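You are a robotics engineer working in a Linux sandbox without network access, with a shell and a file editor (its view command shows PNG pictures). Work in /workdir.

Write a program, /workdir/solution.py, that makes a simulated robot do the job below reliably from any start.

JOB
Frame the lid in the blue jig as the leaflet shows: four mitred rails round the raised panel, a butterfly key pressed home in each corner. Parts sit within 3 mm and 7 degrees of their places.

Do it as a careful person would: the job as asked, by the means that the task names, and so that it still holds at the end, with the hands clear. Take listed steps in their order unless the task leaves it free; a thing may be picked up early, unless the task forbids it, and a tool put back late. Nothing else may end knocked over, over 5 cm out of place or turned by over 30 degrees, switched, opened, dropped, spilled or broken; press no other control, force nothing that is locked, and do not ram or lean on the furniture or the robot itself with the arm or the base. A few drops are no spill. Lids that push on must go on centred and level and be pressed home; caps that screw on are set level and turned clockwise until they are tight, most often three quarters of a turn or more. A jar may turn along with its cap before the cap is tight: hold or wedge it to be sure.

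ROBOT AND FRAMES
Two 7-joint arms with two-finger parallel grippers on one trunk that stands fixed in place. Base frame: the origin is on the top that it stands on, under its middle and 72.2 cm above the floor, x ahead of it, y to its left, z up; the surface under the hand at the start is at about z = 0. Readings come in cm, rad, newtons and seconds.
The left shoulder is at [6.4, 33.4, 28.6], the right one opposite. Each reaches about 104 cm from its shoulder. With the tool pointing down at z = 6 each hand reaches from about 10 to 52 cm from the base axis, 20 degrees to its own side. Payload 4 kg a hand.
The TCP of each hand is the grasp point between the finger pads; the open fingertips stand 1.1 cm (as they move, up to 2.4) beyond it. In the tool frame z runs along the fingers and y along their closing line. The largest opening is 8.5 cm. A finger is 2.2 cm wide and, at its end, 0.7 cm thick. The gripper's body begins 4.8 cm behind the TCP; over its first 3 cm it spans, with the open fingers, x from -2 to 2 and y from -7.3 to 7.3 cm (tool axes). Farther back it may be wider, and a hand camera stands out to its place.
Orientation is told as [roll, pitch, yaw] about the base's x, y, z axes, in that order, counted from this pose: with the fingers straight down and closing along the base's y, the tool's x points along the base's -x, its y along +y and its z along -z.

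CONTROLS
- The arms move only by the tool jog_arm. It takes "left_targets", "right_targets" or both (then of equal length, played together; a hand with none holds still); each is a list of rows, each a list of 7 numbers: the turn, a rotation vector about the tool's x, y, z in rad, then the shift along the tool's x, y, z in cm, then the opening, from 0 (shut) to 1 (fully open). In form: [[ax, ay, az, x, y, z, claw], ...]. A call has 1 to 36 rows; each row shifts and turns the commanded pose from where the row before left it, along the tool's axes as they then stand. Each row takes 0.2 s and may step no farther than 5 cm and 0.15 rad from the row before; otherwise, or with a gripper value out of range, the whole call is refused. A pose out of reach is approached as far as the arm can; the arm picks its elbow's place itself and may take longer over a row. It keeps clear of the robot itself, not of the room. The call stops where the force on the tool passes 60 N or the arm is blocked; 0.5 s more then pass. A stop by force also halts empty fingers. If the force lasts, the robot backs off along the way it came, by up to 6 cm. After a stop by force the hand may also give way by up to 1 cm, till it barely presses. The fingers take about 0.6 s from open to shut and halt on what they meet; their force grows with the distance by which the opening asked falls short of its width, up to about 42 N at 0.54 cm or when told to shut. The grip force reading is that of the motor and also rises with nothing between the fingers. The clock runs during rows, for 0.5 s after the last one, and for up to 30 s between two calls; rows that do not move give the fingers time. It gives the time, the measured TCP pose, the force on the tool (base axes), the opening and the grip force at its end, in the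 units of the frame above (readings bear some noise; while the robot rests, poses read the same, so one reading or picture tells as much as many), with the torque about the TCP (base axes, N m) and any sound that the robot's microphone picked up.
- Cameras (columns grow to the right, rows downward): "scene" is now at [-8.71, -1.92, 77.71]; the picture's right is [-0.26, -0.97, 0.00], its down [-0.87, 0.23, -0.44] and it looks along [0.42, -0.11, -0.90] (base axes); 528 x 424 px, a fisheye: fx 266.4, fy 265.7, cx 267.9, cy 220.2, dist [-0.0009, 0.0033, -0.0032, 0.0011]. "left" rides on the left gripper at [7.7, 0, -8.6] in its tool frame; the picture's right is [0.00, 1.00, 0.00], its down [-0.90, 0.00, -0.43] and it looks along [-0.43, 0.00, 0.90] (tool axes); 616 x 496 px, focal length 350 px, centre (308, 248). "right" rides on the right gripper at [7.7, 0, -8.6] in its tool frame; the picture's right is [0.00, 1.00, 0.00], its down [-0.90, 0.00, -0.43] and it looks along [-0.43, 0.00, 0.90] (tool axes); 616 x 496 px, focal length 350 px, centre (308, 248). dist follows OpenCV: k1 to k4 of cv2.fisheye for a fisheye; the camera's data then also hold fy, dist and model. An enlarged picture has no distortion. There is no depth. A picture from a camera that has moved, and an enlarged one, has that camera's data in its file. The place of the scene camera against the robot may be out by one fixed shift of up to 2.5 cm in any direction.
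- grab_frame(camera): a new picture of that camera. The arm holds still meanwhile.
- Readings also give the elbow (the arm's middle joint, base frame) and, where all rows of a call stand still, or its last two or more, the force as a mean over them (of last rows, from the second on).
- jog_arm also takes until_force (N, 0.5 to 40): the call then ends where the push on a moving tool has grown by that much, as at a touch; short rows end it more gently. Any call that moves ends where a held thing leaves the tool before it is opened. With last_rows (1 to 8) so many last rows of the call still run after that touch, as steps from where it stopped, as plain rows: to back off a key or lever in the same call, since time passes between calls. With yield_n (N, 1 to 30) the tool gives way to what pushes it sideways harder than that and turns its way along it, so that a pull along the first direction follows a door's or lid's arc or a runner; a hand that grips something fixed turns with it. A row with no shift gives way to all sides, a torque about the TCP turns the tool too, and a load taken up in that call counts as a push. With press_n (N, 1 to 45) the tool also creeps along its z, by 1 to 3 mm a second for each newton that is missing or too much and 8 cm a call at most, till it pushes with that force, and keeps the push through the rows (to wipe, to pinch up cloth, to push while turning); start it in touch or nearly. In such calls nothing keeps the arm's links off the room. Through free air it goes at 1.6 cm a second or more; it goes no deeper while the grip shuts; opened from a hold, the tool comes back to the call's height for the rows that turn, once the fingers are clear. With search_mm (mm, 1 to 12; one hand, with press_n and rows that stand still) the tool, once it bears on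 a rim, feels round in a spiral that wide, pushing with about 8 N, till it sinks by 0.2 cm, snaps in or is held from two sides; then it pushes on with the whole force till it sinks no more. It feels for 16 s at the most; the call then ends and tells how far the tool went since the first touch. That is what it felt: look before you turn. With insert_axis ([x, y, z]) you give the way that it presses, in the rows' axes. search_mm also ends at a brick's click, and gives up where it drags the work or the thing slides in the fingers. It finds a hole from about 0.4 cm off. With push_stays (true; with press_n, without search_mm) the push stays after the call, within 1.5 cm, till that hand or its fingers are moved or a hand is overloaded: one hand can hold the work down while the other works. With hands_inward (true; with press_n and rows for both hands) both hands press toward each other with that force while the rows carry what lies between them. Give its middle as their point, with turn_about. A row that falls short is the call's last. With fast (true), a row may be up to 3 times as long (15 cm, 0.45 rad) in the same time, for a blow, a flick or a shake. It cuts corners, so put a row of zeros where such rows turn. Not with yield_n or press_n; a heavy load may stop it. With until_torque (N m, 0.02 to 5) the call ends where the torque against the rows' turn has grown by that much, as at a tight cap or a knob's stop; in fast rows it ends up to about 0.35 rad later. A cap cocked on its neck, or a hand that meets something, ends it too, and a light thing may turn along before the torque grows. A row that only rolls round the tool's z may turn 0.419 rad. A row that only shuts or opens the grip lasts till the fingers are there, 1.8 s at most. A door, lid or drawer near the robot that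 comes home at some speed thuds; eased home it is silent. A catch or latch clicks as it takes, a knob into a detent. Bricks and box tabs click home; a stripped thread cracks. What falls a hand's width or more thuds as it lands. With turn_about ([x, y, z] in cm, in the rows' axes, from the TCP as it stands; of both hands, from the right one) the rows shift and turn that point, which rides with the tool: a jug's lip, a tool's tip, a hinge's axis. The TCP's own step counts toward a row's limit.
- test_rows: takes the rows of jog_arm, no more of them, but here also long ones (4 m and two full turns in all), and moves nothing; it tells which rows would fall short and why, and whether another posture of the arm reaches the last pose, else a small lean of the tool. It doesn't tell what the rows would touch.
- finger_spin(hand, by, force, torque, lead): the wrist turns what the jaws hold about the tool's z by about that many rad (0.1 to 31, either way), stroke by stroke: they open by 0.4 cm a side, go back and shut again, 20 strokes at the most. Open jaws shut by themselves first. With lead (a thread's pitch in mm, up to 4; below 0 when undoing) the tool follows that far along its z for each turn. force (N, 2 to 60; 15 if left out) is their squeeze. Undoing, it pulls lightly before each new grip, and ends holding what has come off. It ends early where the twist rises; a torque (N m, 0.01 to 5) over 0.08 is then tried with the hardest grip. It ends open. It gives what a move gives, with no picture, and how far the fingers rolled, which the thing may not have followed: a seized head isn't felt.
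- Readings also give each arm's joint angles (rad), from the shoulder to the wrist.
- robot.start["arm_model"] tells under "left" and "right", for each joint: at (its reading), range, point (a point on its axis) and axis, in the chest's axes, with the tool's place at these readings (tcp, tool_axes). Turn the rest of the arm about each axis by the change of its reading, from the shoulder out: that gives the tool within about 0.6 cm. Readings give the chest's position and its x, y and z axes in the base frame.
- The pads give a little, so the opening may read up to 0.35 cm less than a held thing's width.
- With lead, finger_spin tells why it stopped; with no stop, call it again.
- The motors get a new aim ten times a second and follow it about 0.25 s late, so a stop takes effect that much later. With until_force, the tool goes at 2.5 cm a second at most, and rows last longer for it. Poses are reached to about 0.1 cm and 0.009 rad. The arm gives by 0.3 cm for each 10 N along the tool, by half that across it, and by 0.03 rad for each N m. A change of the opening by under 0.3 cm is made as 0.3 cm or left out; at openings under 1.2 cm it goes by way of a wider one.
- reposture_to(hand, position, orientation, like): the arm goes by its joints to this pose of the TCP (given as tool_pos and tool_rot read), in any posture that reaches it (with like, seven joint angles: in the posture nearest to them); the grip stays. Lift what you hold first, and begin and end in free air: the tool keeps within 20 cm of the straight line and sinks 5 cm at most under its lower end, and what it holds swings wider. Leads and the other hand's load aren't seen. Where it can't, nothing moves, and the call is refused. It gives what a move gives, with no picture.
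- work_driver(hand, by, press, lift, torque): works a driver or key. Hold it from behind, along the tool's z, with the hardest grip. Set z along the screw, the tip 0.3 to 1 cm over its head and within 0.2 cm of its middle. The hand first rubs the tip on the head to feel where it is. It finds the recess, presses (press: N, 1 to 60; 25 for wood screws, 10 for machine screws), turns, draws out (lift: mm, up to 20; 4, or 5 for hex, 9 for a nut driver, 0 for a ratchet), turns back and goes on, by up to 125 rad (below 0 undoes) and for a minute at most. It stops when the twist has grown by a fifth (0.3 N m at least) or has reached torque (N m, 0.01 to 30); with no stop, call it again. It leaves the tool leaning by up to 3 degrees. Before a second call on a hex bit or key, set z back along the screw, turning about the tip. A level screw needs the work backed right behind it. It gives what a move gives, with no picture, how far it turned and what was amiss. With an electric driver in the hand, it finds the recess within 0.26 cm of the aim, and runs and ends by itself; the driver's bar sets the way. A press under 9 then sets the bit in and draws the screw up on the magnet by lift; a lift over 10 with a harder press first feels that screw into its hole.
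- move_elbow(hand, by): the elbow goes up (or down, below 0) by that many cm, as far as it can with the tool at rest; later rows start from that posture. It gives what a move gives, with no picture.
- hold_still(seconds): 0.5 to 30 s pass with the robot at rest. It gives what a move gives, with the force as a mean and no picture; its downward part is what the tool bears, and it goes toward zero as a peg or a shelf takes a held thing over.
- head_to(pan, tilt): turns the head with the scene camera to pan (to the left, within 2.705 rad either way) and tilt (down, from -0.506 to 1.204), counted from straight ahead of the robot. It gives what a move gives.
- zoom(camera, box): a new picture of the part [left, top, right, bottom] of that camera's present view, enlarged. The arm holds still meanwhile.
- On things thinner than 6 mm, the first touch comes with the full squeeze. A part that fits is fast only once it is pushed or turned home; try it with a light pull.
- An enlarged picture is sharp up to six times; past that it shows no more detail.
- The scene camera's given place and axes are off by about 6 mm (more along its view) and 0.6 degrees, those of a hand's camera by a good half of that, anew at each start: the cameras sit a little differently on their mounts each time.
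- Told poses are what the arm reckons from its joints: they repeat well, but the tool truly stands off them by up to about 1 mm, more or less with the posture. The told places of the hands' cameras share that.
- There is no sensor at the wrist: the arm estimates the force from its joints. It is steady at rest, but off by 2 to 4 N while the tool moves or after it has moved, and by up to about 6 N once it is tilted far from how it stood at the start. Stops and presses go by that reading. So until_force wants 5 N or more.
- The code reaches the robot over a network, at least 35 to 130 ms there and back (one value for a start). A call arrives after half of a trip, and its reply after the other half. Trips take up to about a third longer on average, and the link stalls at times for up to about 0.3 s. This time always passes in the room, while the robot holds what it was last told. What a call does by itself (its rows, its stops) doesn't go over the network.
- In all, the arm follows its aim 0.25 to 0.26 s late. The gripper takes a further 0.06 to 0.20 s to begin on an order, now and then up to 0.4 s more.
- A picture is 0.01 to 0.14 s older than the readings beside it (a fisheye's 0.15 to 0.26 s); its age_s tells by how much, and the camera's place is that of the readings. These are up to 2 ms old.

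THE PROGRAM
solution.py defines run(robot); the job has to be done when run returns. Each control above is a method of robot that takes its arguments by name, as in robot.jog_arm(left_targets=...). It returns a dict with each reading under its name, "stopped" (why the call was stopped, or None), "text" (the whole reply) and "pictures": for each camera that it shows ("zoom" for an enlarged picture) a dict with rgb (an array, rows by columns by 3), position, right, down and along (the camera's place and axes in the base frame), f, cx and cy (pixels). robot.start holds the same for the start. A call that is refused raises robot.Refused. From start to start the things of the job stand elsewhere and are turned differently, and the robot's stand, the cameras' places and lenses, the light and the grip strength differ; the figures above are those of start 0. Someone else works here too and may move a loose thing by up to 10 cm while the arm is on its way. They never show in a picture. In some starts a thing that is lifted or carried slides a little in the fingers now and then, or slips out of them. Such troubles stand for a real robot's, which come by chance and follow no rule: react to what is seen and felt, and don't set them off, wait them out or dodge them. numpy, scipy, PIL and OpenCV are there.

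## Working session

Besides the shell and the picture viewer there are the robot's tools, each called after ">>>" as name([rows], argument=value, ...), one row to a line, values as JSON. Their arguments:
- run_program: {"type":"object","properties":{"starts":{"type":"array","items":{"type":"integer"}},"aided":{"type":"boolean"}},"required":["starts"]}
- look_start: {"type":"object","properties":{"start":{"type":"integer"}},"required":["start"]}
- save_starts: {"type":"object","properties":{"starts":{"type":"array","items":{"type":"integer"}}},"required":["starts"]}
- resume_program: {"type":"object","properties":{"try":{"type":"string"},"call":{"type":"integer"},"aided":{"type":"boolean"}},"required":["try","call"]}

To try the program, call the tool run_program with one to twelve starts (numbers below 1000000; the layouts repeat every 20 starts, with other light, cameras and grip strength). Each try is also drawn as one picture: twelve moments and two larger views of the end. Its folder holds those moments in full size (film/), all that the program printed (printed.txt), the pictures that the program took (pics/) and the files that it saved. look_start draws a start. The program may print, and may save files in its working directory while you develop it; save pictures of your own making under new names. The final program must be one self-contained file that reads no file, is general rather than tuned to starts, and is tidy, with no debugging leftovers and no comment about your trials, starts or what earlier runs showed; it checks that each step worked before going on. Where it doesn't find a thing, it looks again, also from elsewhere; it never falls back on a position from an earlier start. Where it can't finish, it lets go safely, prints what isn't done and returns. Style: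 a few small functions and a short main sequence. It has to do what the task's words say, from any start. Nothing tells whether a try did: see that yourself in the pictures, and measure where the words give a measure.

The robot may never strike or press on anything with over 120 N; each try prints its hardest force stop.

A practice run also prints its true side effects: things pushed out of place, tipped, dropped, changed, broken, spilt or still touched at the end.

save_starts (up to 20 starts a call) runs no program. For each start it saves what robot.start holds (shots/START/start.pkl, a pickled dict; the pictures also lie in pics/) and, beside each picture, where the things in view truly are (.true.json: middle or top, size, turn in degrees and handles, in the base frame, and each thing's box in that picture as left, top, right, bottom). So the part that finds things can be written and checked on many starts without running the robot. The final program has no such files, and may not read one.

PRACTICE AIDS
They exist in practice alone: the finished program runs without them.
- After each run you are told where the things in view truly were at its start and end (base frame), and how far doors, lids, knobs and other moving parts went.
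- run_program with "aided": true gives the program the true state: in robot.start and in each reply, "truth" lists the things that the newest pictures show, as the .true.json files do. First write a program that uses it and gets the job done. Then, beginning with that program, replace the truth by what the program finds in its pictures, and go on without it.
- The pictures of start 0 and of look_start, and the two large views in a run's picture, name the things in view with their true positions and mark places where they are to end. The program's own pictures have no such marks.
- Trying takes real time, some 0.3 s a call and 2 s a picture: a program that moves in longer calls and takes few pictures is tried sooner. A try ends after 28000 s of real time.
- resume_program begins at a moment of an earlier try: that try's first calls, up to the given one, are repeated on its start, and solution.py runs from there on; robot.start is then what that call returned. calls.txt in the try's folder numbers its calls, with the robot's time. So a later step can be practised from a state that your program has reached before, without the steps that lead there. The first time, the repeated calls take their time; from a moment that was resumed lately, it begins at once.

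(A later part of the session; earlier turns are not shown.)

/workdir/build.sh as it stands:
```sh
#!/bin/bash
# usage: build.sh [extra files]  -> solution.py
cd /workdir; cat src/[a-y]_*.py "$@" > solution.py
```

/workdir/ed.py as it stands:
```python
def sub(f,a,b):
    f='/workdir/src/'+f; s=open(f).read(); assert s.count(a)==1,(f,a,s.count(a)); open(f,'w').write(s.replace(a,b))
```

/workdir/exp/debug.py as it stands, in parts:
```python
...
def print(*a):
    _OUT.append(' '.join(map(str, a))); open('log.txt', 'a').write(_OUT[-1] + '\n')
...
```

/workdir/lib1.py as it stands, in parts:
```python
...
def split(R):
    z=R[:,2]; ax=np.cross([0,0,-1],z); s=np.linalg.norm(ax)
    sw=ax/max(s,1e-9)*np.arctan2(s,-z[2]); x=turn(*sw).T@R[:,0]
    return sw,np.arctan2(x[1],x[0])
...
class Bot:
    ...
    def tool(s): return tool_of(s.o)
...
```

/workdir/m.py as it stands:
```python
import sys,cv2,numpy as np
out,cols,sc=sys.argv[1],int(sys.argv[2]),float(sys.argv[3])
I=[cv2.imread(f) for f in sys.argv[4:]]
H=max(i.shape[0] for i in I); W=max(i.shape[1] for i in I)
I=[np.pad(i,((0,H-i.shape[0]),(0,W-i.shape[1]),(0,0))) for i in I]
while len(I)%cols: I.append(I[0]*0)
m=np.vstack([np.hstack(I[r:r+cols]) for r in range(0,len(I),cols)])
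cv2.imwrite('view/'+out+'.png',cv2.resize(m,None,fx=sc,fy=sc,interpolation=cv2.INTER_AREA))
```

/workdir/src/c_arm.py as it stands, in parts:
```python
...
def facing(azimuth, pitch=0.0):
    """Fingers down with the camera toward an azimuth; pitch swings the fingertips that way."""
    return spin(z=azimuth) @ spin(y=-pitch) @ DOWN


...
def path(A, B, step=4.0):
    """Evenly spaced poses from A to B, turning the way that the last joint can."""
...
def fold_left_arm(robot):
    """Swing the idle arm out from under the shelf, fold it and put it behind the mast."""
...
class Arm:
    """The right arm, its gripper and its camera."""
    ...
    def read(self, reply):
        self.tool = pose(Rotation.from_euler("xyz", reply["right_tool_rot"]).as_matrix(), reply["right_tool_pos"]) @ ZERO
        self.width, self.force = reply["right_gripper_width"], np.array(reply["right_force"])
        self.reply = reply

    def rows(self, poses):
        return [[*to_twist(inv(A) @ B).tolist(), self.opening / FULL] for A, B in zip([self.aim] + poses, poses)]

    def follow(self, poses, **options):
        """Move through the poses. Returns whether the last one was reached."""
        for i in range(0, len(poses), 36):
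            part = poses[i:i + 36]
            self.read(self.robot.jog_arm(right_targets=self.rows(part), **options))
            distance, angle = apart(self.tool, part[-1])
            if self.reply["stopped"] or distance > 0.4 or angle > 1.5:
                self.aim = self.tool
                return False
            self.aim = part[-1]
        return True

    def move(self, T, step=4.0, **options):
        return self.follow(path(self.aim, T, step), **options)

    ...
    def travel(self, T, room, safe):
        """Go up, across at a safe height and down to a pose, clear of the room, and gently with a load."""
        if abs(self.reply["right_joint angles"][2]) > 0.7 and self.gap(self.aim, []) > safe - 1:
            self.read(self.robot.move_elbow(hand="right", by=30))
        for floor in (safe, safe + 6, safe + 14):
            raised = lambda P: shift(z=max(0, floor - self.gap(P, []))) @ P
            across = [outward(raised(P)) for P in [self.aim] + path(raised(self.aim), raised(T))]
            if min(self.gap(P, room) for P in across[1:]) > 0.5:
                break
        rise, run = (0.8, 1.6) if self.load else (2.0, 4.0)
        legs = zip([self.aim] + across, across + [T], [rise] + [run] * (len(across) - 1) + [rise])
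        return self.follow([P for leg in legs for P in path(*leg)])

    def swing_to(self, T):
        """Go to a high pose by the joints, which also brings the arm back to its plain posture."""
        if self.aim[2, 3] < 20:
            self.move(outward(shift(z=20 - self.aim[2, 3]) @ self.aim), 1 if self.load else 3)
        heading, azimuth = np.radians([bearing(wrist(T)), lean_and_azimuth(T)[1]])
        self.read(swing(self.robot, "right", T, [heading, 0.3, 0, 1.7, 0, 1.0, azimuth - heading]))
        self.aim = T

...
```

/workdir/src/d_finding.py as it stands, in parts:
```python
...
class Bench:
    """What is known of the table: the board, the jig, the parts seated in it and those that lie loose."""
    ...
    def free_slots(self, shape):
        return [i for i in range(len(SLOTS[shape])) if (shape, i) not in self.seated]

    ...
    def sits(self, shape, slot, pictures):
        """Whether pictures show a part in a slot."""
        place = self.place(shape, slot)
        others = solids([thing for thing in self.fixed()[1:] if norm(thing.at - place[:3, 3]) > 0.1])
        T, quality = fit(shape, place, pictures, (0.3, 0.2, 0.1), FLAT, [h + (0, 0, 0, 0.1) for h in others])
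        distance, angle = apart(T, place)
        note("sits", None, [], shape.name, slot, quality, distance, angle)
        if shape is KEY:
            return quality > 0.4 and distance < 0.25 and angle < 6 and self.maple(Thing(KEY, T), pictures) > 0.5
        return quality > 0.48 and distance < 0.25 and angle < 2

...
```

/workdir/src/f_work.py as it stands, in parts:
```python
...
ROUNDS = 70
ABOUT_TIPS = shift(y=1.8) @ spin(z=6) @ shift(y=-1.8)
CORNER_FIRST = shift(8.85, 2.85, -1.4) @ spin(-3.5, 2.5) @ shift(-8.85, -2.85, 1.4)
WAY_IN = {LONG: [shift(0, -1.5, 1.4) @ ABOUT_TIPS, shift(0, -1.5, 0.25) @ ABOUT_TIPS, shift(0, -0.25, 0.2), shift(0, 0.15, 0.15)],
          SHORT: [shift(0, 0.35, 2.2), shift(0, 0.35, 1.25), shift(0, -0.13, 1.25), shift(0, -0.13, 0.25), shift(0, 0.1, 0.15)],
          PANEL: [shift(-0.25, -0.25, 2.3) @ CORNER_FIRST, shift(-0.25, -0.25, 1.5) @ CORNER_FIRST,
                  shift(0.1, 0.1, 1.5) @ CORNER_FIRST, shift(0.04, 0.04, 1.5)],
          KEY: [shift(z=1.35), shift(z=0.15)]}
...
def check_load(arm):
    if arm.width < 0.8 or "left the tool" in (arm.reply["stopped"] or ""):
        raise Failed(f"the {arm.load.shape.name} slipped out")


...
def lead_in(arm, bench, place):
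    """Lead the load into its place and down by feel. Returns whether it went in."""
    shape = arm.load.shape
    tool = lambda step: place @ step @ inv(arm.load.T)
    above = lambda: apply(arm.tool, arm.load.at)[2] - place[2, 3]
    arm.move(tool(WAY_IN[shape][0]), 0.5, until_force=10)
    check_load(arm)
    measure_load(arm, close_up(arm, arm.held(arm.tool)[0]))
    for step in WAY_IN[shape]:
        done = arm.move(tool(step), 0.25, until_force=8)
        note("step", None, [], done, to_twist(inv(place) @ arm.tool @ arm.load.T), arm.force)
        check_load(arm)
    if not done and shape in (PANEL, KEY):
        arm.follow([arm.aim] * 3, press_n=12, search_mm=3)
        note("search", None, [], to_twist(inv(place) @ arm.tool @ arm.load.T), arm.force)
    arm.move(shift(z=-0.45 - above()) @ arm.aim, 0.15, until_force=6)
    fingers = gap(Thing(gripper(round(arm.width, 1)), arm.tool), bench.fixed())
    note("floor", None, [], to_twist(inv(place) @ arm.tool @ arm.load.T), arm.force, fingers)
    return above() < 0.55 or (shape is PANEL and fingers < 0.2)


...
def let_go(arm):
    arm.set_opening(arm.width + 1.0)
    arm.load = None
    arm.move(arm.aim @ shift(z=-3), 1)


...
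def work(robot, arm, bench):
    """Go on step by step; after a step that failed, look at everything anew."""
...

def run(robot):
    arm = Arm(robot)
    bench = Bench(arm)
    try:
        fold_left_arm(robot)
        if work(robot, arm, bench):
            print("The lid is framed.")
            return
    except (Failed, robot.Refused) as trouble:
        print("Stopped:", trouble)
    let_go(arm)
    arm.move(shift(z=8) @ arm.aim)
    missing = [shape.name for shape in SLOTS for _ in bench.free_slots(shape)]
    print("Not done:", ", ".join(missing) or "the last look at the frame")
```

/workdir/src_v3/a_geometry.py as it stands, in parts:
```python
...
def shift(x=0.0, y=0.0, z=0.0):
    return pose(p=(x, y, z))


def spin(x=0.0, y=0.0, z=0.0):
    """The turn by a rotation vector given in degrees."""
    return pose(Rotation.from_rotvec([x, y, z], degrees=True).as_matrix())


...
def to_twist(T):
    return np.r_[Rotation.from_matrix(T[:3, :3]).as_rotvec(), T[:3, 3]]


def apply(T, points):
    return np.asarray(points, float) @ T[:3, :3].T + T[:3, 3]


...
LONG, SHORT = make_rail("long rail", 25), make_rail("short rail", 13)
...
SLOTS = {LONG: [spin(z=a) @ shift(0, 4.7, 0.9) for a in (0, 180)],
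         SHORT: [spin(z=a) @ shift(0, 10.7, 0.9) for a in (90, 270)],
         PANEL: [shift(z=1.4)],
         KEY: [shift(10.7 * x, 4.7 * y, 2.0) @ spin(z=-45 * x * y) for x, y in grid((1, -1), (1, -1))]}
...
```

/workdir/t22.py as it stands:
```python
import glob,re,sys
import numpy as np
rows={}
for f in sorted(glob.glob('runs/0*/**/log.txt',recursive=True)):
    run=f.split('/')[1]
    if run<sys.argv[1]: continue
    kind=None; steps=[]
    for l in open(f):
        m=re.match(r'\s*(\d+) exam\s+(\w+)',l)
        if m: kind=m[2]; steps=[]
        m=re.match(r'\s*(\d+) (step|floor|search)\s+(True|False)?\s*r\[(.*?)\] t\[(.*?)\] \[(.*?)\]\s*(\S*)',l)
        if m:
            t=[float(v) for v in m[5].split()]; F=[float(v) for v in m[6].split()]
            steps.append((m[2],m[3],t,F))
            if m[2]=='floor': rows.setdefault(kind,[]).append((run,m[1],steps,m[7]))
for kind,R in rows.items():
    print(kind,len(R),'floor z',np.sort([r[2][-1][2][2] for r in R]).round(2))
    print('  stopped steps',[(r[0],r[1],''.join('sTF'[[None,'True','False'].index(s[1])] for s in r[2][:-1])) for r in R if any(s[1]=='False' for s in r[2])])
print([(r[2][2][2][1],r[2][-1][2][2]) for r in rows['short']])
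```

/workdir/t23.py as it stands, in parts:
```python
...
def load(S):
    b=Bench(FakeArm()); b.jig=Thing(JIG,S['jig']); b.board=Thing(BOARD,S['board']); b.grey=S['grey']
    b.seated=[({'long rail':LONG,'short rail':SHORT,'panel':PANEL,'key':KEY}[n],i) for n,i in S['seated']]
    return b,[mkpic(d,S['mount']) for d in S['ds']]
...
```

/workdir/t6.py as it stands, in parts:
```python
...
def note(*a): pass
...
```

```bash
cd /workdir; echo == 40; grep -B5 -A3 "out of reach" runs/032_start40/log.txt | cut -c1-200; echo == 23; awk '$1<=125 || /Trying/' runs/032_start23/log.txt | cut -c1-130 | head -62; python m.py a 2 0.65 runs/032_start47/n*end.jpg runs/032_start23/n*end.jpg
```

```text
== 40
139 step   True r[-0.1   0.56 -0.03] t[ 0.144 -0.002  0.233] [3.2 1.7 2.1]
140 floor  r[-0.49  0.39  0.18] t[0.135 0.021 0.116] [3.2 0.9 0.9] 0.25
145 sits   short rail 0 0.87 0.23 0.08
151 exam   panel [ 50.92 -44.49   2.6 ] [-0.  0.  1.] 0.53 
151 plan   (5.70 7.30 2 1 1.50 0) 0
Trying again: the panel is out of reach
165 jig    [ 37.47 -26.58   3.2 ] 32.32 0.71 r[0.34 0.08 0.16] t[ 0.06   0.161 -0.436]
165 loose  (p [ 51. -44.   3.] 0.81) (k [ 69. -53.   2.] 0.66) (k [ 45. -56.   1.] 0.60) (k [ 66. -59.   1.] 0.59) (k [ 54. -49.   2.] 0.48) (k [ 77. -45.   2.] 0.34)
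170 exam   panel [ 50.89 -44.52   2.6 ] [-0.  0.  1.] 0.56 
== 23
 21 jig    [ 39.03 -24.84   3.19] -135.74 0.78 r[-0.09 -0.07  0.2 ] t[ 0.228 -0.019 -0.084]
 21 loose  (l [25. -8.  2.] 0.85) (l [ 30. -13.   2.] 0.84) (s [15. -7.  2.] 0.88) (s [23.  9.  2.] 0.80) (p [ 58. -44.   3.] 0.87
 26 exam   long rail [24.59 -8.27  2.1 ] [ 0. -0.  1.] 0.75 
 26 plan   (3.60 5.20 2 1 4 0) 0
 29 pick   0.73 (0.10 0.04)
 32 grip   3.59 3.60 40.60 [ 0.69  0.61 -0.29  2.17  0.42  0.42 -0.53]
 34 load   0.93 r[ 0.   -0.45  0.  ] t[ 0.077 -0.022 -0.157]
 34 place  0.73 r[-0.    0.   -0.03] t[0.051 0.028 0.   ]
 36 load   0.91 r[-0.   -0.6  -0.01] t[-0.014  0.02   0.033]
 37 step   True r[-0.03  0.1   6.17] t[ 0.183 -1.419  1.406] [1.2 0.6 1.6]
 38 step   True r[-0.13 -0.08  6.57] t[ 0.146 -1.508  0.238] [-1.   3.6  2.5]
 39 step   False r[-0.53 -0.15  4.97] t[ 0.126 -1.245  0.142] [1.3 2.1 0.6]
 40 step   False r[-0.7 -0.1  4.4] t[ 0.089 -1.013  0.168] [0.7 2.4 0.8]
 41 floor  r[-0.7  -0.27  4.4 ] t[ 0.093 -1.013  0.079] [0.9 2.8 0.7] 0.09
 46 sits   long rail 0 0.26 0.15 0.57
Trying again: the long rail doesn't sit right
 58 jig    [ 39.42 -25.2    3.19] -137.83 0.82 r[-0.09 -0.07  0.2 ] t[ 0.228 -0.019 -0.084]
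 58 loose  (l [ 30. -13.   2.] 0.87) (l [ 42. -27.   5.] 0.76) (s [15. -8.  2.] 0.87) (s [23.  9.  2.] 0.80) (p [ 58. -44.   3.] 0
 63 sits   long rail 0 0.23 0.28 0.72
 63 exam   long rail [ 41.63 -27.47   4.1 ] [-0. -0.  1.] 0.85 
 63 plan   (3.60 5.20 2 1 4 0) 0
 66 pick   0.91 (0.12 0.05)
 69 grip   3.59 3.60 40.80 [ 0.09  0.59 -0.17  2.02  0.19  0.55  0.45]
 71 load   0.82 r[ 0.   -0.93 -0.04] t[-0.027 -0.009  0.006]
 71 place  0.74 r[-0.    0.   -0.02] t[0.023 0.031 0.   ]
 73 load   0.83 r[ 0.   -0.21 -0.04] t[ 0.012  0.013 -0.029]
 74 step   True r[ 0.27 -0.03  6.21] t[ 0.203 -1.523  1.403] [0.4 0.8 2. ]
 75 step   True r[-0.24 -0.29  6.33] t[ 0.185 -1.544  0.339] [1.1 3.3 1.1]
 76 step   False r[-0.39 -0.58  5.93] t[ 0.215 -1.525  0.289] [3.  1.1 1.1]
 77 step   False r[-0.57 -0.59  4.96] t[ 0.157 -1.417  0.239] [2.3 2.7 1.4]
 78 floor  r[-0.39 -0.81  4.62] t[ 0.223 -1.475  0.105] [0.2 3.6 3.5] 0.27
 83 sits   long rail 0 0.26 0.13 0.44
Trying again: the long rail doesn't sit right
 95 jig    [ 39.48 -25.42   3.19] -138.70 0.78 r[-0.09 -0.07  0.2 ] t[ 0.228 -0.019 -0.084]
 95 loose  (l [ 30. -13.   2.] 0.87) (l [ 42. -27.   5.] 0.75) (s [15. -8.  2.] 0.88) (s [23.  9.  2.] 0.82) (p [ 58. -44.   3.] 0
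100 sits   long rail 0 0.22 0.25 0.56
100 exam   long rail [ 41.49 -27.68   4.12] [-0. -0.  1.] 0.88 
100 plan   (3.60 5.20 2 1 4 0) 0
103 pick   0.91 (0.07 0.02)
106 grip   3.59 3.60 41.30 [ 0.12  0.59 -0.12  2.02  0.13  0.54  0.48]
108 load   0.83 r[-0.   -0.9  -0.04] t[ 0.003 -0.002  0.009]
108 place  0.71 r[-0.    0.   -0.03] t[0.028 0.039 0.   ]
110 load   0.80 r[-0.   -0.51 -0.05] t[-0.007 -0.024 -0.004]
111 step   True r[-0.13 -0.04  6.  ] t[ 0.217 -1.529  1.359] [ 2.9 -0.8  0.4]
112 step   True r[-0.11 -0.55  6.  ] t[ 0.242 -1.548  0.325] [0.  0.7 4.9]
113 step   True r[ 0.16 -0.49 -0.08] t[ 0.117 -0.217  0.2  ] [-3.1 -0.5  4.4]
114 step   True r[-0.01 -0.43 -0.19] t[0.107 0.004 0.206] [-2.2  3.3  4.3]
115 floor  r[ 0.11 -0.55 -0.02] t[0.088 0.039 0.074] [-2.7  2.5  3.4] 0.29
120 sits   long rail 0 0.91 0.11 0.06
125 exam   long rail [ 29.74 -13.41   2.1 ] [ 0. -0.  1.] 0.76 
125 plan   (3.60 5.20 2 1 4 0) 1
```

View /workdir/view/a.png

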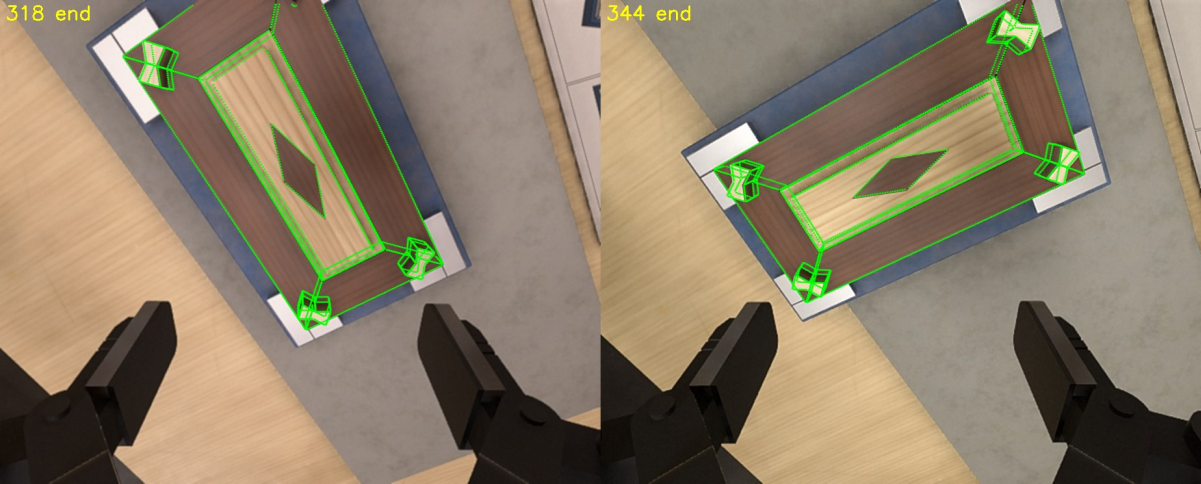

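```bash
cd /workdir; sed -n 150,157p runs/032_start40/calls.txt | cut -c1-220; echo == 29; grep -B7 -A2 "fingers met" runs/032_start29/log.txt | cut -c1-150; grep -B12 -A11 "not in" runs/032_start29/log.txt | cut -c1-130; echo == 47; grep -B10 -A9 "not in" runs/032_start47/log.txt | cut -c1-130; ls runs/032_start47/pics | tail -4; ls runs/032_start29 | grep -E "n0[2-8]|n1[56]"
```

```text
150 295.9 s jog_arm
151 296.0 s grab_frame
152 305.5 s jog_arm
153 307.3 s jog_arm
154 308.5 s jog_arm
155 309.9 s jog_arm
156 311.0 s jog_arm
157 312.4 s jog_arm
== 29
 29 pick   0.16 (0.13 0.01)
Trying again: the long rail has moved
 41 jig    [ 40.6  -24.55   3.2 ] -45.07 0.83 r[-0.17  0.42 -0.02] t[ 0.188  0.084 -0.553]
 41 loose  (l [ 26. -10.   2.] 0.86) (l [29. -0.  2.] 0.82) (s [ 25. -30.   2.] 0.87) (s [18.  8.  2.] 0.86) (p [ 50. -44.   3.] 0.81) (k [ 63. -63.  
 46 exam   long rail [26.23 -9.84  2.1 ] [-0. -0.  1.] 0.85 
 46 plan   (3.60 4.20 2 1 4 0) 1
 49 pick   0.74 (0.11 0.11)
Trying again: the fingers met something beside the long rail
 63 jig    [ 40.56 -24.54   3.2 ] -45.05 0.81 r[-0.17  0.42 -0.02] t[ 0.188  0.084 -0.553]
 63 loose  (l [28. -0.  2.] 0.91) (l [ 26. -10.   2.] 0.88) (s [17.  8.  2.] 0.89) (s [ 25. -30.   2.] 0.85) (p [ 50. -44.   3.] 0.82) (k [ 63. -63.  
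146 plan   (3.60 5.20 2 1 0 -32) 0
149 pick   0.86 (0.16 0.07)
152 grip   3.60 3.60 38.20 [-0.23  0.71  0.25  2.36 -0.73  0.73  0.65]
155 load   0.86 r[ 0.03 -0.83  0.04] t[-0.113 -0.098  0.104]
155 place  0.89 r[-0.  0.  0.] t[0.082 0.076 0.   ]
157 load   0.91 r[ 0.04 -0.05  0.06] t[ 0.036 -0.028  0.037]
158 step   True r[-0.52 -0.64 -0.25] t[0.18  0.29  2.071] [ 1.8 -0.9  0. ]
159 step   False r[-0.52 -0.64 -0.31] t[0.237 0.292 1.721] [ 0.8 -1.3  1. ]
160 step   False r[-0.17 -0.59  0.35] t[0.164 0.115 1.723] [-0.5 -1.4  0.6]
161 step   False r[-0.17  0.04  0.35] t[0.166 0.136 1.71 ] [ 1.3 -1.4 -0.5]
162 step   False r[-0.07  0.16 -0.17] t[0.15  0.181 1.663] [ 0.5 -1.4 -0.5]
163 floor  r[-0.12  0.27  0.21] t[0.103 0.184 0.806] [-0.7 -1.8  0.7] 0.39
163 TROUBLE not in short rail
165 load   0.91 r[-0.    1.18 -0.01] t[-0.061 -0.025 -0.05 ]
165 place  0.89 r[-0.  0.  0.] t[0.098 0.085 0.   ]
167 load   0.91 r[0.01 0.03 0.01] t[ 0.028  0.013 -0.032]
168 step   True r[ 0.22 -0.65 -0.29] t[0.102 0.38  2.159] [-0.5 -1.5  1.5]
169 step   True r[ 0.17 -0.53 -0.26] t[0.057 0.393 1.172] [-0.2 -1.1  0.3]
170 step   True r[ 0.37 -0.02 -0.1 ] t[-0.043  0.04   1.196] [-3.7  1.2  0.2]
171 step   True r[ 0.37 -0.02  0.01] t[-0.071  0.009  0.216] [-4.8  0.   2.1]
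172 step   True r[ 0.03  0.1  -0.17] t[-0.067  0.04   0.079] [ 0.1 -4.1  3.1]
173 floor  r[-0.07  0.15  0.  ] t[-0.062  0.04   0.05 ] [ 0.  -3.6  2.5] -0.03
178 sits   short rail 0 0.84 0.13 0.24
183 exam   panel [ 50.41 -44.34   2.6 ] [-0.  0.  1.] 0.58 
== 47
182 pick   0.74 (0.07 0.46)
185 grip   2.40 2.40 39.90 [-0.06  0.8   0.46  1.65 -0.47  0.81 -0.84]
186 held   0.57 r[ 0.  0. -0.] t[-0.059 -0.085  0.001]
188 load   0.54 r[ 0.    0.05 -0.  ] t[0.001 0.012 0.303]
188 place  0.88 r[ 0. -0. -0.] t[ 0.006 -0.046  0.   ]
190 load   0.57 r[ 0.    0.05 -0.  ] t[ 0.001  0.008 -0.043]
191 step   True r[-0.03  0.29 -0.23] t[ 0.105 -0.064  1.438] [-0.5 -0.5  2. ]
192 step   False r[-0.08  0.29 -0.23] t[ 0.105 -0.007  0.748] [0.4 0.  3.2]
193 search r[ 1.01  1.21 -0.22] t[ 0.161 -0.234  0.707] [-0.5 -0.8  1.4]
194 floor  r[ 1.01  1.21 -0.22] t[ 0.161 -0.214  0.707] [-0.1 -1.5  1.2] 1.20
194 TROUBLE not in key
196 load   0.72 r[ 0.    0.03 -0.  ] t[-0.    -0.008  0.018]
196 place  0.73 r[-0.  0.  0.] t[ 0.047 -0.111  0.   ]
198 load   0.75 r[-0.    0.05  0.  ] t[ 0.001 -0.     0.01 ]
199 step   True r[ 0.05  0.01 -0.24] t[-0.    -0.004  1.279] [-0.9 -0.7  3. ]
200 step   False r[ 0.05  0.01 -0.24] t[-0.     0.036  0.709] [-0.1 -0.9  2.6]
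201 search r[-0.12 -0.91 -0.05] t[-0.146 -0.173 -0.302] [-0.1 -1.7  2.6]
202 floor  r[-0.06 -0.8  -0.05] t[-0.151 -0.15  -0.322] [-0.7 -1.8  5.7] 0.24
208 press  -0.10 [-10.5  -1.1  35. ]
214 exam   key [ 65.06 -59.42   1.2 ] [-0.  0.  1.] 0.78 
357_right.json
357_right.png
360_right.json
360_right.png
n026_000exam.jpg
n029_001pick.jpg
n046_002exam.jpg
n049_003pick.jpg
n068_004exam.jpg
n071_005pick.jpg
n076_006load.jpg
n076_007place.jpg
n078_008load.jpg
n155_021load.jpg
n155_022place.jpg
n157_023load.jpg
n165_024load.jpg
n165_025place.jpg
n167_026load.jpg
```

```bash
cd /workdir; python - <<'E'
from ed import sub
sub('f_work.py','''ABOUT_TIPS = shift(y=1.8) @ spin(z=6) @ shift(y=-1.8)
''','''TIP_FIRST = shift(12.5, 1.8) @ spin(z=8) @ shift(-12.5, -1.8)
''')
sub('f_work.py','''WAY_IN = {LONG: [shift(0, -1.5, 1.4) @ ABOUT_TIPS, shift(0, -1.5, 0.25) @ ABOUT_TIPS, shift(0, -0.25, 0.2), shift(0, 0.15, 0.15)],
          SHORT: [shift(0, 0.35, 2.2), shift(0, 0.35, 1.25),''','''WAY_IN = {LONG: [shift(-0.45, -0.5, 1.4) @ TIP_FIRST, shift(-0.45, -0.5, 0.25) @ TIP_FIRST,
                 shift(0.1, -0.3, 0.25) @ TIP_FIRST, shift(0.05, -0.25, 0.2), shift(0, 0.15, 0.15)],
          SHORT: [shift(0, 0.6, 2.2), shift(0, 0.6, 1.25),''')
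sub('f_work.py','''    for step in WAY_IN[shape]:
        done = arm.move(tool(step), 0.25, until_force=8)
        note("step", None, [], done, to_twist(inv(place) @ arm.tool @ arm.load.T), arm.force)
        check_load(arm)
''','''    for i, step in enumerate(WAY_IN[shape]):
        done = arm.move(tool(step), 0.25, until_force=8)
        note("step", None, [], done, to_twist(inv(place) @ arm.tool @ arm.load.T), arm.force)
        check_load(arm)
        if i >= 2:                                 # from here on the jig guides the part lengthwise
            place = place @ shift(np.clip(apply(inv(place @ step) @ arm.tool, arm.load.at)[0], -0.25, 0.25))
''')
sub('d_finding.py','''return quality > 0.48 and distance < 0.25 and angle < 2''','''return quality > 0.48 and distance < 0.3 and angle < 2''')
s=open('src/f_work.py').read()
s=s[:s.index('def run(robot)')]+'''def run(robot):
    arm = Arm(robot)
    bench, done = Bench(arm), False
    try:
        fold_left_arm(robot)
        done = work(robot, arm, bench)
    except (Failed, robot.Refused) as trouble:
        print("Stopped:", trouble)
    let_go(arm)
    arm.move(shift(z=6) @ arm.aim)
    missing = ", ".join(shape.name for shape in SLOTS for _ in bench.free_slots(shape))
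    print("The lid is framed." if done else f"Not done: {missing or 'the last look at the frame'}")
'''
open('src/f_work.py','w').write(s)
E
cat > exp/e8.py <<'E'


def run(robot):
    print(robot.start["text"][:1500])
E
./build.sh exp/e8.py; python - <<'E'
import cv2,glob,numpy as np
f=sorted(glob.glob('/workdir/runs/032_start47/pics/*_right.png'))[-3:]
cv2.imwrite('/workdir/view/a.png',np.hstack([cv2.resize(cv2.imread(x),None,fx=.65,fy=.65) for x in f]))
E
```

```text
(no output)
```

>>> resume_program(try="032_start40", call=153)

```text
start 40: the program ran to its end; ended at 307 s after 0 calls; force stops 0; side effects: none; picture: runs/033_start40/film.png
truly, at the start (base frame, cm): blue framing jig middle [37.4, -26.5, 2.7], turned -148.0 degrees; long mitred rail middle [27.2, -12.5, 2.1], turned -131.0 degrees; short mitred rail middle [8.3, -7.4, 2.1], turned 45.0 degrees; long mitred rail middle [17.7, -8.2, 2.1], turned 45.0 degrees; short mitred rail middle [27.2, 10.3, 1.8], turned -26.0 degrees; raised pine panel middle [50.9, -44.6, 2.6], turned 45.0 degrees; maple butterfly key middle [54.2, -49.0, 2.4], turned -2.0 degrees; maple butterfly key middle [44.4, -55.9, 1.2], turned -117.0 degrees; maple butterfly key middle [65.5, -58.5, 0.7], turned 11.0 degrees; maple butterfly key middle [69.0, -52.5, 2.4], turned 177.0 degrees; framed lid leaflet middle [58.7, -6.4, 13.3], turned -45.0 degrees; lid parts board middle [39.2, -25.8, 0.6], turned -45.0 degrees
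truly, at the end (base frame, cm): blue framing jig middle [37.4, -26.5, 2.7], turned -148.0 degrees; long mitred rail middle [34.9, -22.5, 4.1], turned -148.0 degrees; short mitred rail middle [46.5, -20.8, 4.1], turned 122.0 degrees; long mitred rail middle [39.9, -30.5, 4.1], turned 32.0 degrees; short mitred rail middle [28.3, -32.2, 4.1], turned -58.0 degrees; raised pine panel middle [50.9, -44.6, 2.6], turned 45.0 degrees; maple butterfly key middle [54.2, -49.0, 2.4], turned -2.0 degrees; maple butterfly key middle [44.4, -55.9, 1.2], turned -117.0 degrees; lid parts board middle [39.2, -25.8, 0.6], turned -45.0 degrees; framed lid leaflet middle [58.7, -6.4, 13.3], turned -45.0 degrees
clock: 307.3
left_tool_pos: [-20.77, 23.63, 17.17]
left_tool_rot: [0.002, 0.007, -2.559]
left_force: [2.4, -1.1, 1.4]
left_ft_torque: [0.46, 0.27, 0.24]
left_gripper_width: 8.51
left_grasp_force: 0.2
left_joint angles: [2.705, 0.152, -0.106, 2.197, 0.023, 0.799, 2.873]
left_elbow: [0.5, 29.8, 70.21]
right_tool_pos: [51.69, -43.74, 6.86]
right_tool_rot: [-0.002, -0.007, -2.356]
right_force: [-0.6, 1.2, 0.8]
right_ft_torque: [0.04, -0.05, 0.13]
right_gripper_width: 7.33
right_grasp_force: 0.0
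right_joint angles: [-0.414, 0.7, -0.281, 1.735, 0.272, 0.749, 0.78]
right_elbow: [30.5, -44.29, 60.91]
right joints allow a turn about the tool's z of: [5.061, -2.967]
chest position: [0.01, 0.02, 28.59]
chest axes: [[1.0, 0.0, 0.0], [0.0, 1.0, 0.0], [0.0, 0.0, 1.0]]
head pan, tilt: [-0.668, 1.201]
```

View /workdir/view/a.png

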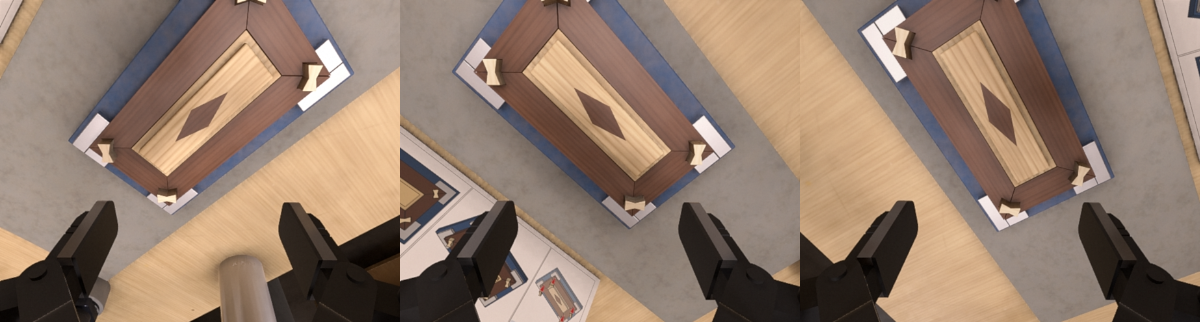

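```bash
cd /workdir; cat > exp/e8.py <<'E'


def run(robot):
    arm = Arm(robot)
    def say(tag): print(tag, arm.tool[:3, 3].round(2), arm.aim[:3, 3].round(2), [l[:260] for l in arm.reply["text"].split("\n") if not l.startswith(("left", "right_", "right joints", "chest", "head", "clock"))])
    arm.follow([arm.aim]); say("rest")
    arm.move(shift(z=10) @ arm.aim); say("up")
    T = arm.aim
    P = path(T, shift(34, -10, 0) @ T)
    arm.read(robot.jog_arm(right_targets=arm.rows(P))); arm.aim = P[-1]; say("far")
    arm.read(robot.jog_arm(right_targets=arm.rows(P[::-1][1:] + [T]))); arm.aim = T; say("back")
E
./build.sh exp/e8.py
```

```text
(no output)
```

>>> resume_program(try="032_start40", call=153)

```text
start 40: the program ran to its end; ended at 316 s after 4 calls; force stops 0; side effects: none; picture: runs/034_start40/film.png
truly, at the start (base frame, cm): blue framing jig middle [37.4, -26.5, 2.7], turned -148.0 degrees; long mitred rail middle [27.2, -12.5, 2.1], turned -131.0 degrees; short mitred rail middle [8.3, -7.4, 2.1], turned 45.0 degrees; long mitred rail middle [17.7, -8.2, 2.1], turned 45.0 degrees; short mitred rail middle [27.2, 10.3, 1.8], turned -26.0 degrees; raised pine panel middle [50.9, -44.6, 2.6], turned 45.0 degrees; maple butterfly key middle [54.2, -49.0, 2.4], turned -2.0 degrees; maple butterfly key middle [44.4, -55.9, 1.2], turned -117.0 degrees; maple butterfly key middle [65.5, -58.5, 0.7], turned 11.0 degrees; maple butterfly key middle [69.0, -52.5, 2.4], turned 177.0 degrees; framed lid leaflet middle [58.7, -6.4, 13.3], turned -45.0 degrees; lid parts board middle [39.2, -25.8, 0.6], turned -45.0 degrees
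truly, at the end (base frame, cm): blue framing jig middle [37.4, -26.5, 2.7], turned -148.0 degrees; long mitred rail middle [34.9, -22.5, 4.1], turned -148.0 degrees; short mitred rail middle [46.5, -20.8, 4.1], turned 122.0 degrees; long mitred rail middle [39.9, -30.5, 4.1], turned 32.0 degrees; short mitred rail middle [28.3, -32.2, 4.1], turned -58.0 degrees; raised pine panel middle [50.9, -44.6, 2.6], turned 45.0 degrees; maple butterfly key middle [54.2, -49.0, 2.4], turned -2.0 degrees; maple butterfly key middle [44.4, -55.9, 1.2], turned -117.0 degrees; lid parts board middle [39.2, -25.8, 0.6], turned -45.0 degrees; framed lid leaflet middle [58.7, -6.4, 13.3], turned -45.0 degrees
rest [ 51.68 -43.76   6.99] [ 51.69 -43.74   6.86] []
up [ 51.69 -43.71  16.94] [ 51.69 -43.74  16.86] []
far [ 74.59 -50.56  16.85] [ 85.69 -53.74  16.86] ['right hand out of reach, approached as far as the arm can: row 7 (row 7: joint 4 at its end (1 is at the shoulder); short by 3.7 cm and 0.0 rad)']
back [ 40.59 -40.42  16.8 ] [ 51.69 -43.74  16.86] []
```

```bash
cd /workdir; sed -n 139,153p runs/032_start40/calls.txt | tr '\n' ';'; echo; cat > t30.py <<'E'
import sys; sys.argv=['',sys.argv[1]]
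import io,contextlib
with contextlib.redirect_stdout(io.StringIO()): exec(open('t22.py').read())
K=[r for r in rows['key'] if r[2][0][1]=='True']
a=np.array([r[2][0][2][:2]+r[2][1][2][:2]+[r[2][1][1]=='False']+r[2][-1][2][:2] for r in K])
print(len(a),'step0 rms',a[:,:2].std(0).round(3),'step1 rms',a[:,2:4].std(0).round(3),'rim hits',a[:,4].mean())
for hit in (0,1): b=a[a[:,4]==hit]; print(hit,len(b),'resid',np.percentile(np.hypot(b[:,2],b[:,3]),[10,50,90]).round(2),'final',np.percentile(np.hypot(b[:,5],b[:,6]),[10,50,90]).round(2))
s=np.array([r[2][0][2][:2] for r in rows['short']]); print('short step0',s.std(0).round(3),np.abs(s[:,0]).max())
E
python t30.py 031
```

```text
139 280.0 s jog_arm;140 281.5 s jog_arm;141 282.7 s jog_arm;142 284.2 s jog_arm;143 285.6 s jog_arm;144 286.6 s jog_arm;145 286.7 s grab_frame;146 287.8 s jog_arm;147 290.1 s jog_arm;148 290.2 s grab_frame;149 292.2 s move_elbow;150 295.9 s jog_arm;151 296.0 s grab_frame;152 305.5 s jog_arm;153 307.3 s jog_arm;
58 step0 rms [0.065 0.063] step1 rms [0.065 0.067] rim hits 0.5344827586206896
0 27 resid [0.02 0.07 0.14] final [0.02 0.07 0.14]
1 31 resid [0.03 0.1  0.15] final [0.05 0.16 0.3 ]
short step0 [0.079 0.093] 0.18
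```

```bash
cd /workdir; cat > exp/e8.py <<'E'


def run(robot):
    arm = Arm(robot); rng = np.random.default_rng(0); R = []
    arm.swing_to(shift(40, -25, 22) @ facing(0))
    res = lambda: np.r_[arm.tool[:3, 3] - arm.aim[:3, 3], np.degrees(to_twist(arm.tool @ inv(arm.aim))[:3])]
    for i in range(14):
        T = shift(rng.uniform(38, 50), rng.uniform(-40, -18), 16) @ facing(rng.uniform(-120, 120))
        arm.move(T, 1.6); r = [res()]
        arm.move(shift(z=-2.2) @ T, 0.5, until_force=10); r.append(res())
        arm.move(shift(z=-3.4) @ T, 0.25, until_force=8); r.append(res())
        R.append(r)
        if i in (5, 9):
            before = arm.tool; arm.read(robot.move_elbow(hand="right", by=-8 if i == 5 else 30)); print("elbow", (arm.tool[:3, 3] - before[:3, 3]).round(2), res().round(2))
    R = np.array(R); np.set_printoptions(suppress=True, linewidth=200)
    print(np.c_[R[:, 0, :3], R[:, 1, :3], R[:, 2]].round(2))
    print("plain", R[:6, 2].std(0).round(3), "rebased1", (R[:, 2] - R[:, 0]).std(0).round(3), "rebased2", (R[:, 2] - R[:, 1]).std(0).round(3))
E
./build.sh exp/e8.py
```

```text
(no output)
```

>>> resume_program(try="032_start40", call=153)

```text
start 40: the program ran to its end; ended at 452 s after 48 calls; force stops 0; side effects: none; picture: runs/035_start40/film.png
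truly, at the start (base frame, cm): blue framing jig middle [37.4, -26.5, 2.7], turned -148.0 degrees; long mitred rail middle [27.2, -12.5, 2.1], turned -131.0 degrees; short mitred rail middle [8.3, -7.4, 2.1], turned 45.0 degrees; long mitred rail middle [17.7, -8.2, 2.1], turned 45.0 degrees; short mitred rail middle [27.2, 10.3, 1.8], turned -26.0 degrees; raised pine panel middle [50.9, -44.6, 2.6], turned 45.0 degrees; maple butterfly key middle [54.2, -49.0, 2.4], turned -2.0 degrees; maple butterfly key middle [44.4, -55.9, 1.2], turned -117.0 degrees; maple butterfly key middle [65.5, -58.5, 0.7], turned 11.0 degrees; maple butterfly key middle [69.0, -52.5, 2.4], turned 177.0 degrees; framed lid leaflet middle [58.7, -6.4, 13.3], turned -45.0 degrees; lid parts board middle [39.2, -25.8, 0.6], turned -45.0 degrees
truly, at the end (base frame, cm): blue framing jig middle [37.4, -26.5, 2.7], turned -148.0 degrees; long mitred rail middle [34.9, -22.5, 4.1], turned -148.0 degrees; short mitred rail middle [46.5, -20.8, 4.1], turned 122.0 degrees; long mitred rail middle [39.9, -30.5, 4.1], turned 32.0 degrees; short mitred rail middle [28.3, -32.2, 4.1], turned -58.0 degrees; raised pine panel middle [50.9, -44.6, 2.6], turned 45.0 degrees; maple butterfly key middle [44.4, -55.9, 1.2], turned -117.0 degrees; lid parts board middle [39.2, -25.8, 0.6], turned -45.0 degrees; framed lid leaflet middle [58.7, -6.4, 13.3], turned -45.0 degrees
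elbow [-0.04  0.04  0.  ] [ 0.01  0.02 -0.21 -0.04 -0.12 -0.18]
elbow [ 0.   -0.02 -0.02] [ 0.03 -0.03 -0.2  -0.04  0.25  0.08]
[[-0.   -0.01  0.01  0.05 -0.02  0.    0.03  0.01  0.05  0.   -0.    0.18]
 [-0.01  0.03  0.   -0.02  0.01 -0.05  0.05  0.02 -0.01  0.12 -0.04  0.04]
 [ 0.09  0.   -0.04  0.04  0.01 -0.06  0.   -0.02 -0.08 -0.02  0.11  0.16]
 [-0.   -0.01 -0.2  -0.05 -0.03 -0.16  0.04 -0.01 -0.17 -0.11 -0.2   0.13]
 [-0.02 -0.01 -0.19 -0.05 -0.01 -0.15 -0.03 -0.08 -0.19 -0.03  0.16 -0.19]
 [-0.03  0.02 -0.21 -0.01  0.   -0.17  0.05 -0.02 -0.21 -0.08  0.1  -0.06]
 [ 0.02  0.05 -0.25 -0.03  0.02 -0.15 -0.03  0.01 -0.18 -0.07 -0.16  0.01]
 [ 0.03  0.04 -0.2   0.02  0.09 -0.21 -0.   -0.01 -0.23  0.01 -0.21 -0.23]
 [ 0.01  0.02 -0.26  0.01 -0.04 -0.18 -0.   -0.03 -0.22  0.26  0.01 -0.24]
 [-0.   -0.02 -0.19  0.01  0.07 -0.19  0.03 -0.01 -0.18 -0.1   0.14 -0.04]
 [ 0.07  0.04 -0.07  0.04 -0.04 -0.15  0.01  0.03 -0.1  -0.11 -0.12 -0.23]
 [ 0.11  0.04 -0.08  0.06 -0.02 -0.12  0.02 -0.02 -0.1   0.08  0.08 -0.16]
 [ 0.07 -0.01 -0.05  0.13  0.04 -0.04  0.09  0.04 -0.02  0.11  0.03 -0.49]
 [ 0.05  0.08 -0.02  0.04 -0.02 -0.06  0.1   0.02  0.01  0.28 -0.03 -0.08]]
plain [0.029 0.032 0.097 0.073 0.12  0.135] rebased1 [0.053 0.034 0.031 0.049 0.061 0.101] rebased2 [0.044 0.046 0.037 0.028 0.04  0.04 ]
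```

```bash
cd /workdir; python - <<'E'
from ed import sub
sub('c_arm.py','''        return self.follow([P for leg in legs for P in path(*leg)])
''','''        arrived = self.follow([P for leg in legs for P in path(*leg)])
        self.aim = self.tool                       # rows are relative, so small errors would add up
        return arrived
''')
sub('c_arm.py','''distance > 0.4 or angle > 1.5''','''distance > 0.7 or angle > 2''')
E
./build.sh exp/debug.py
```

```text
(no output)
```

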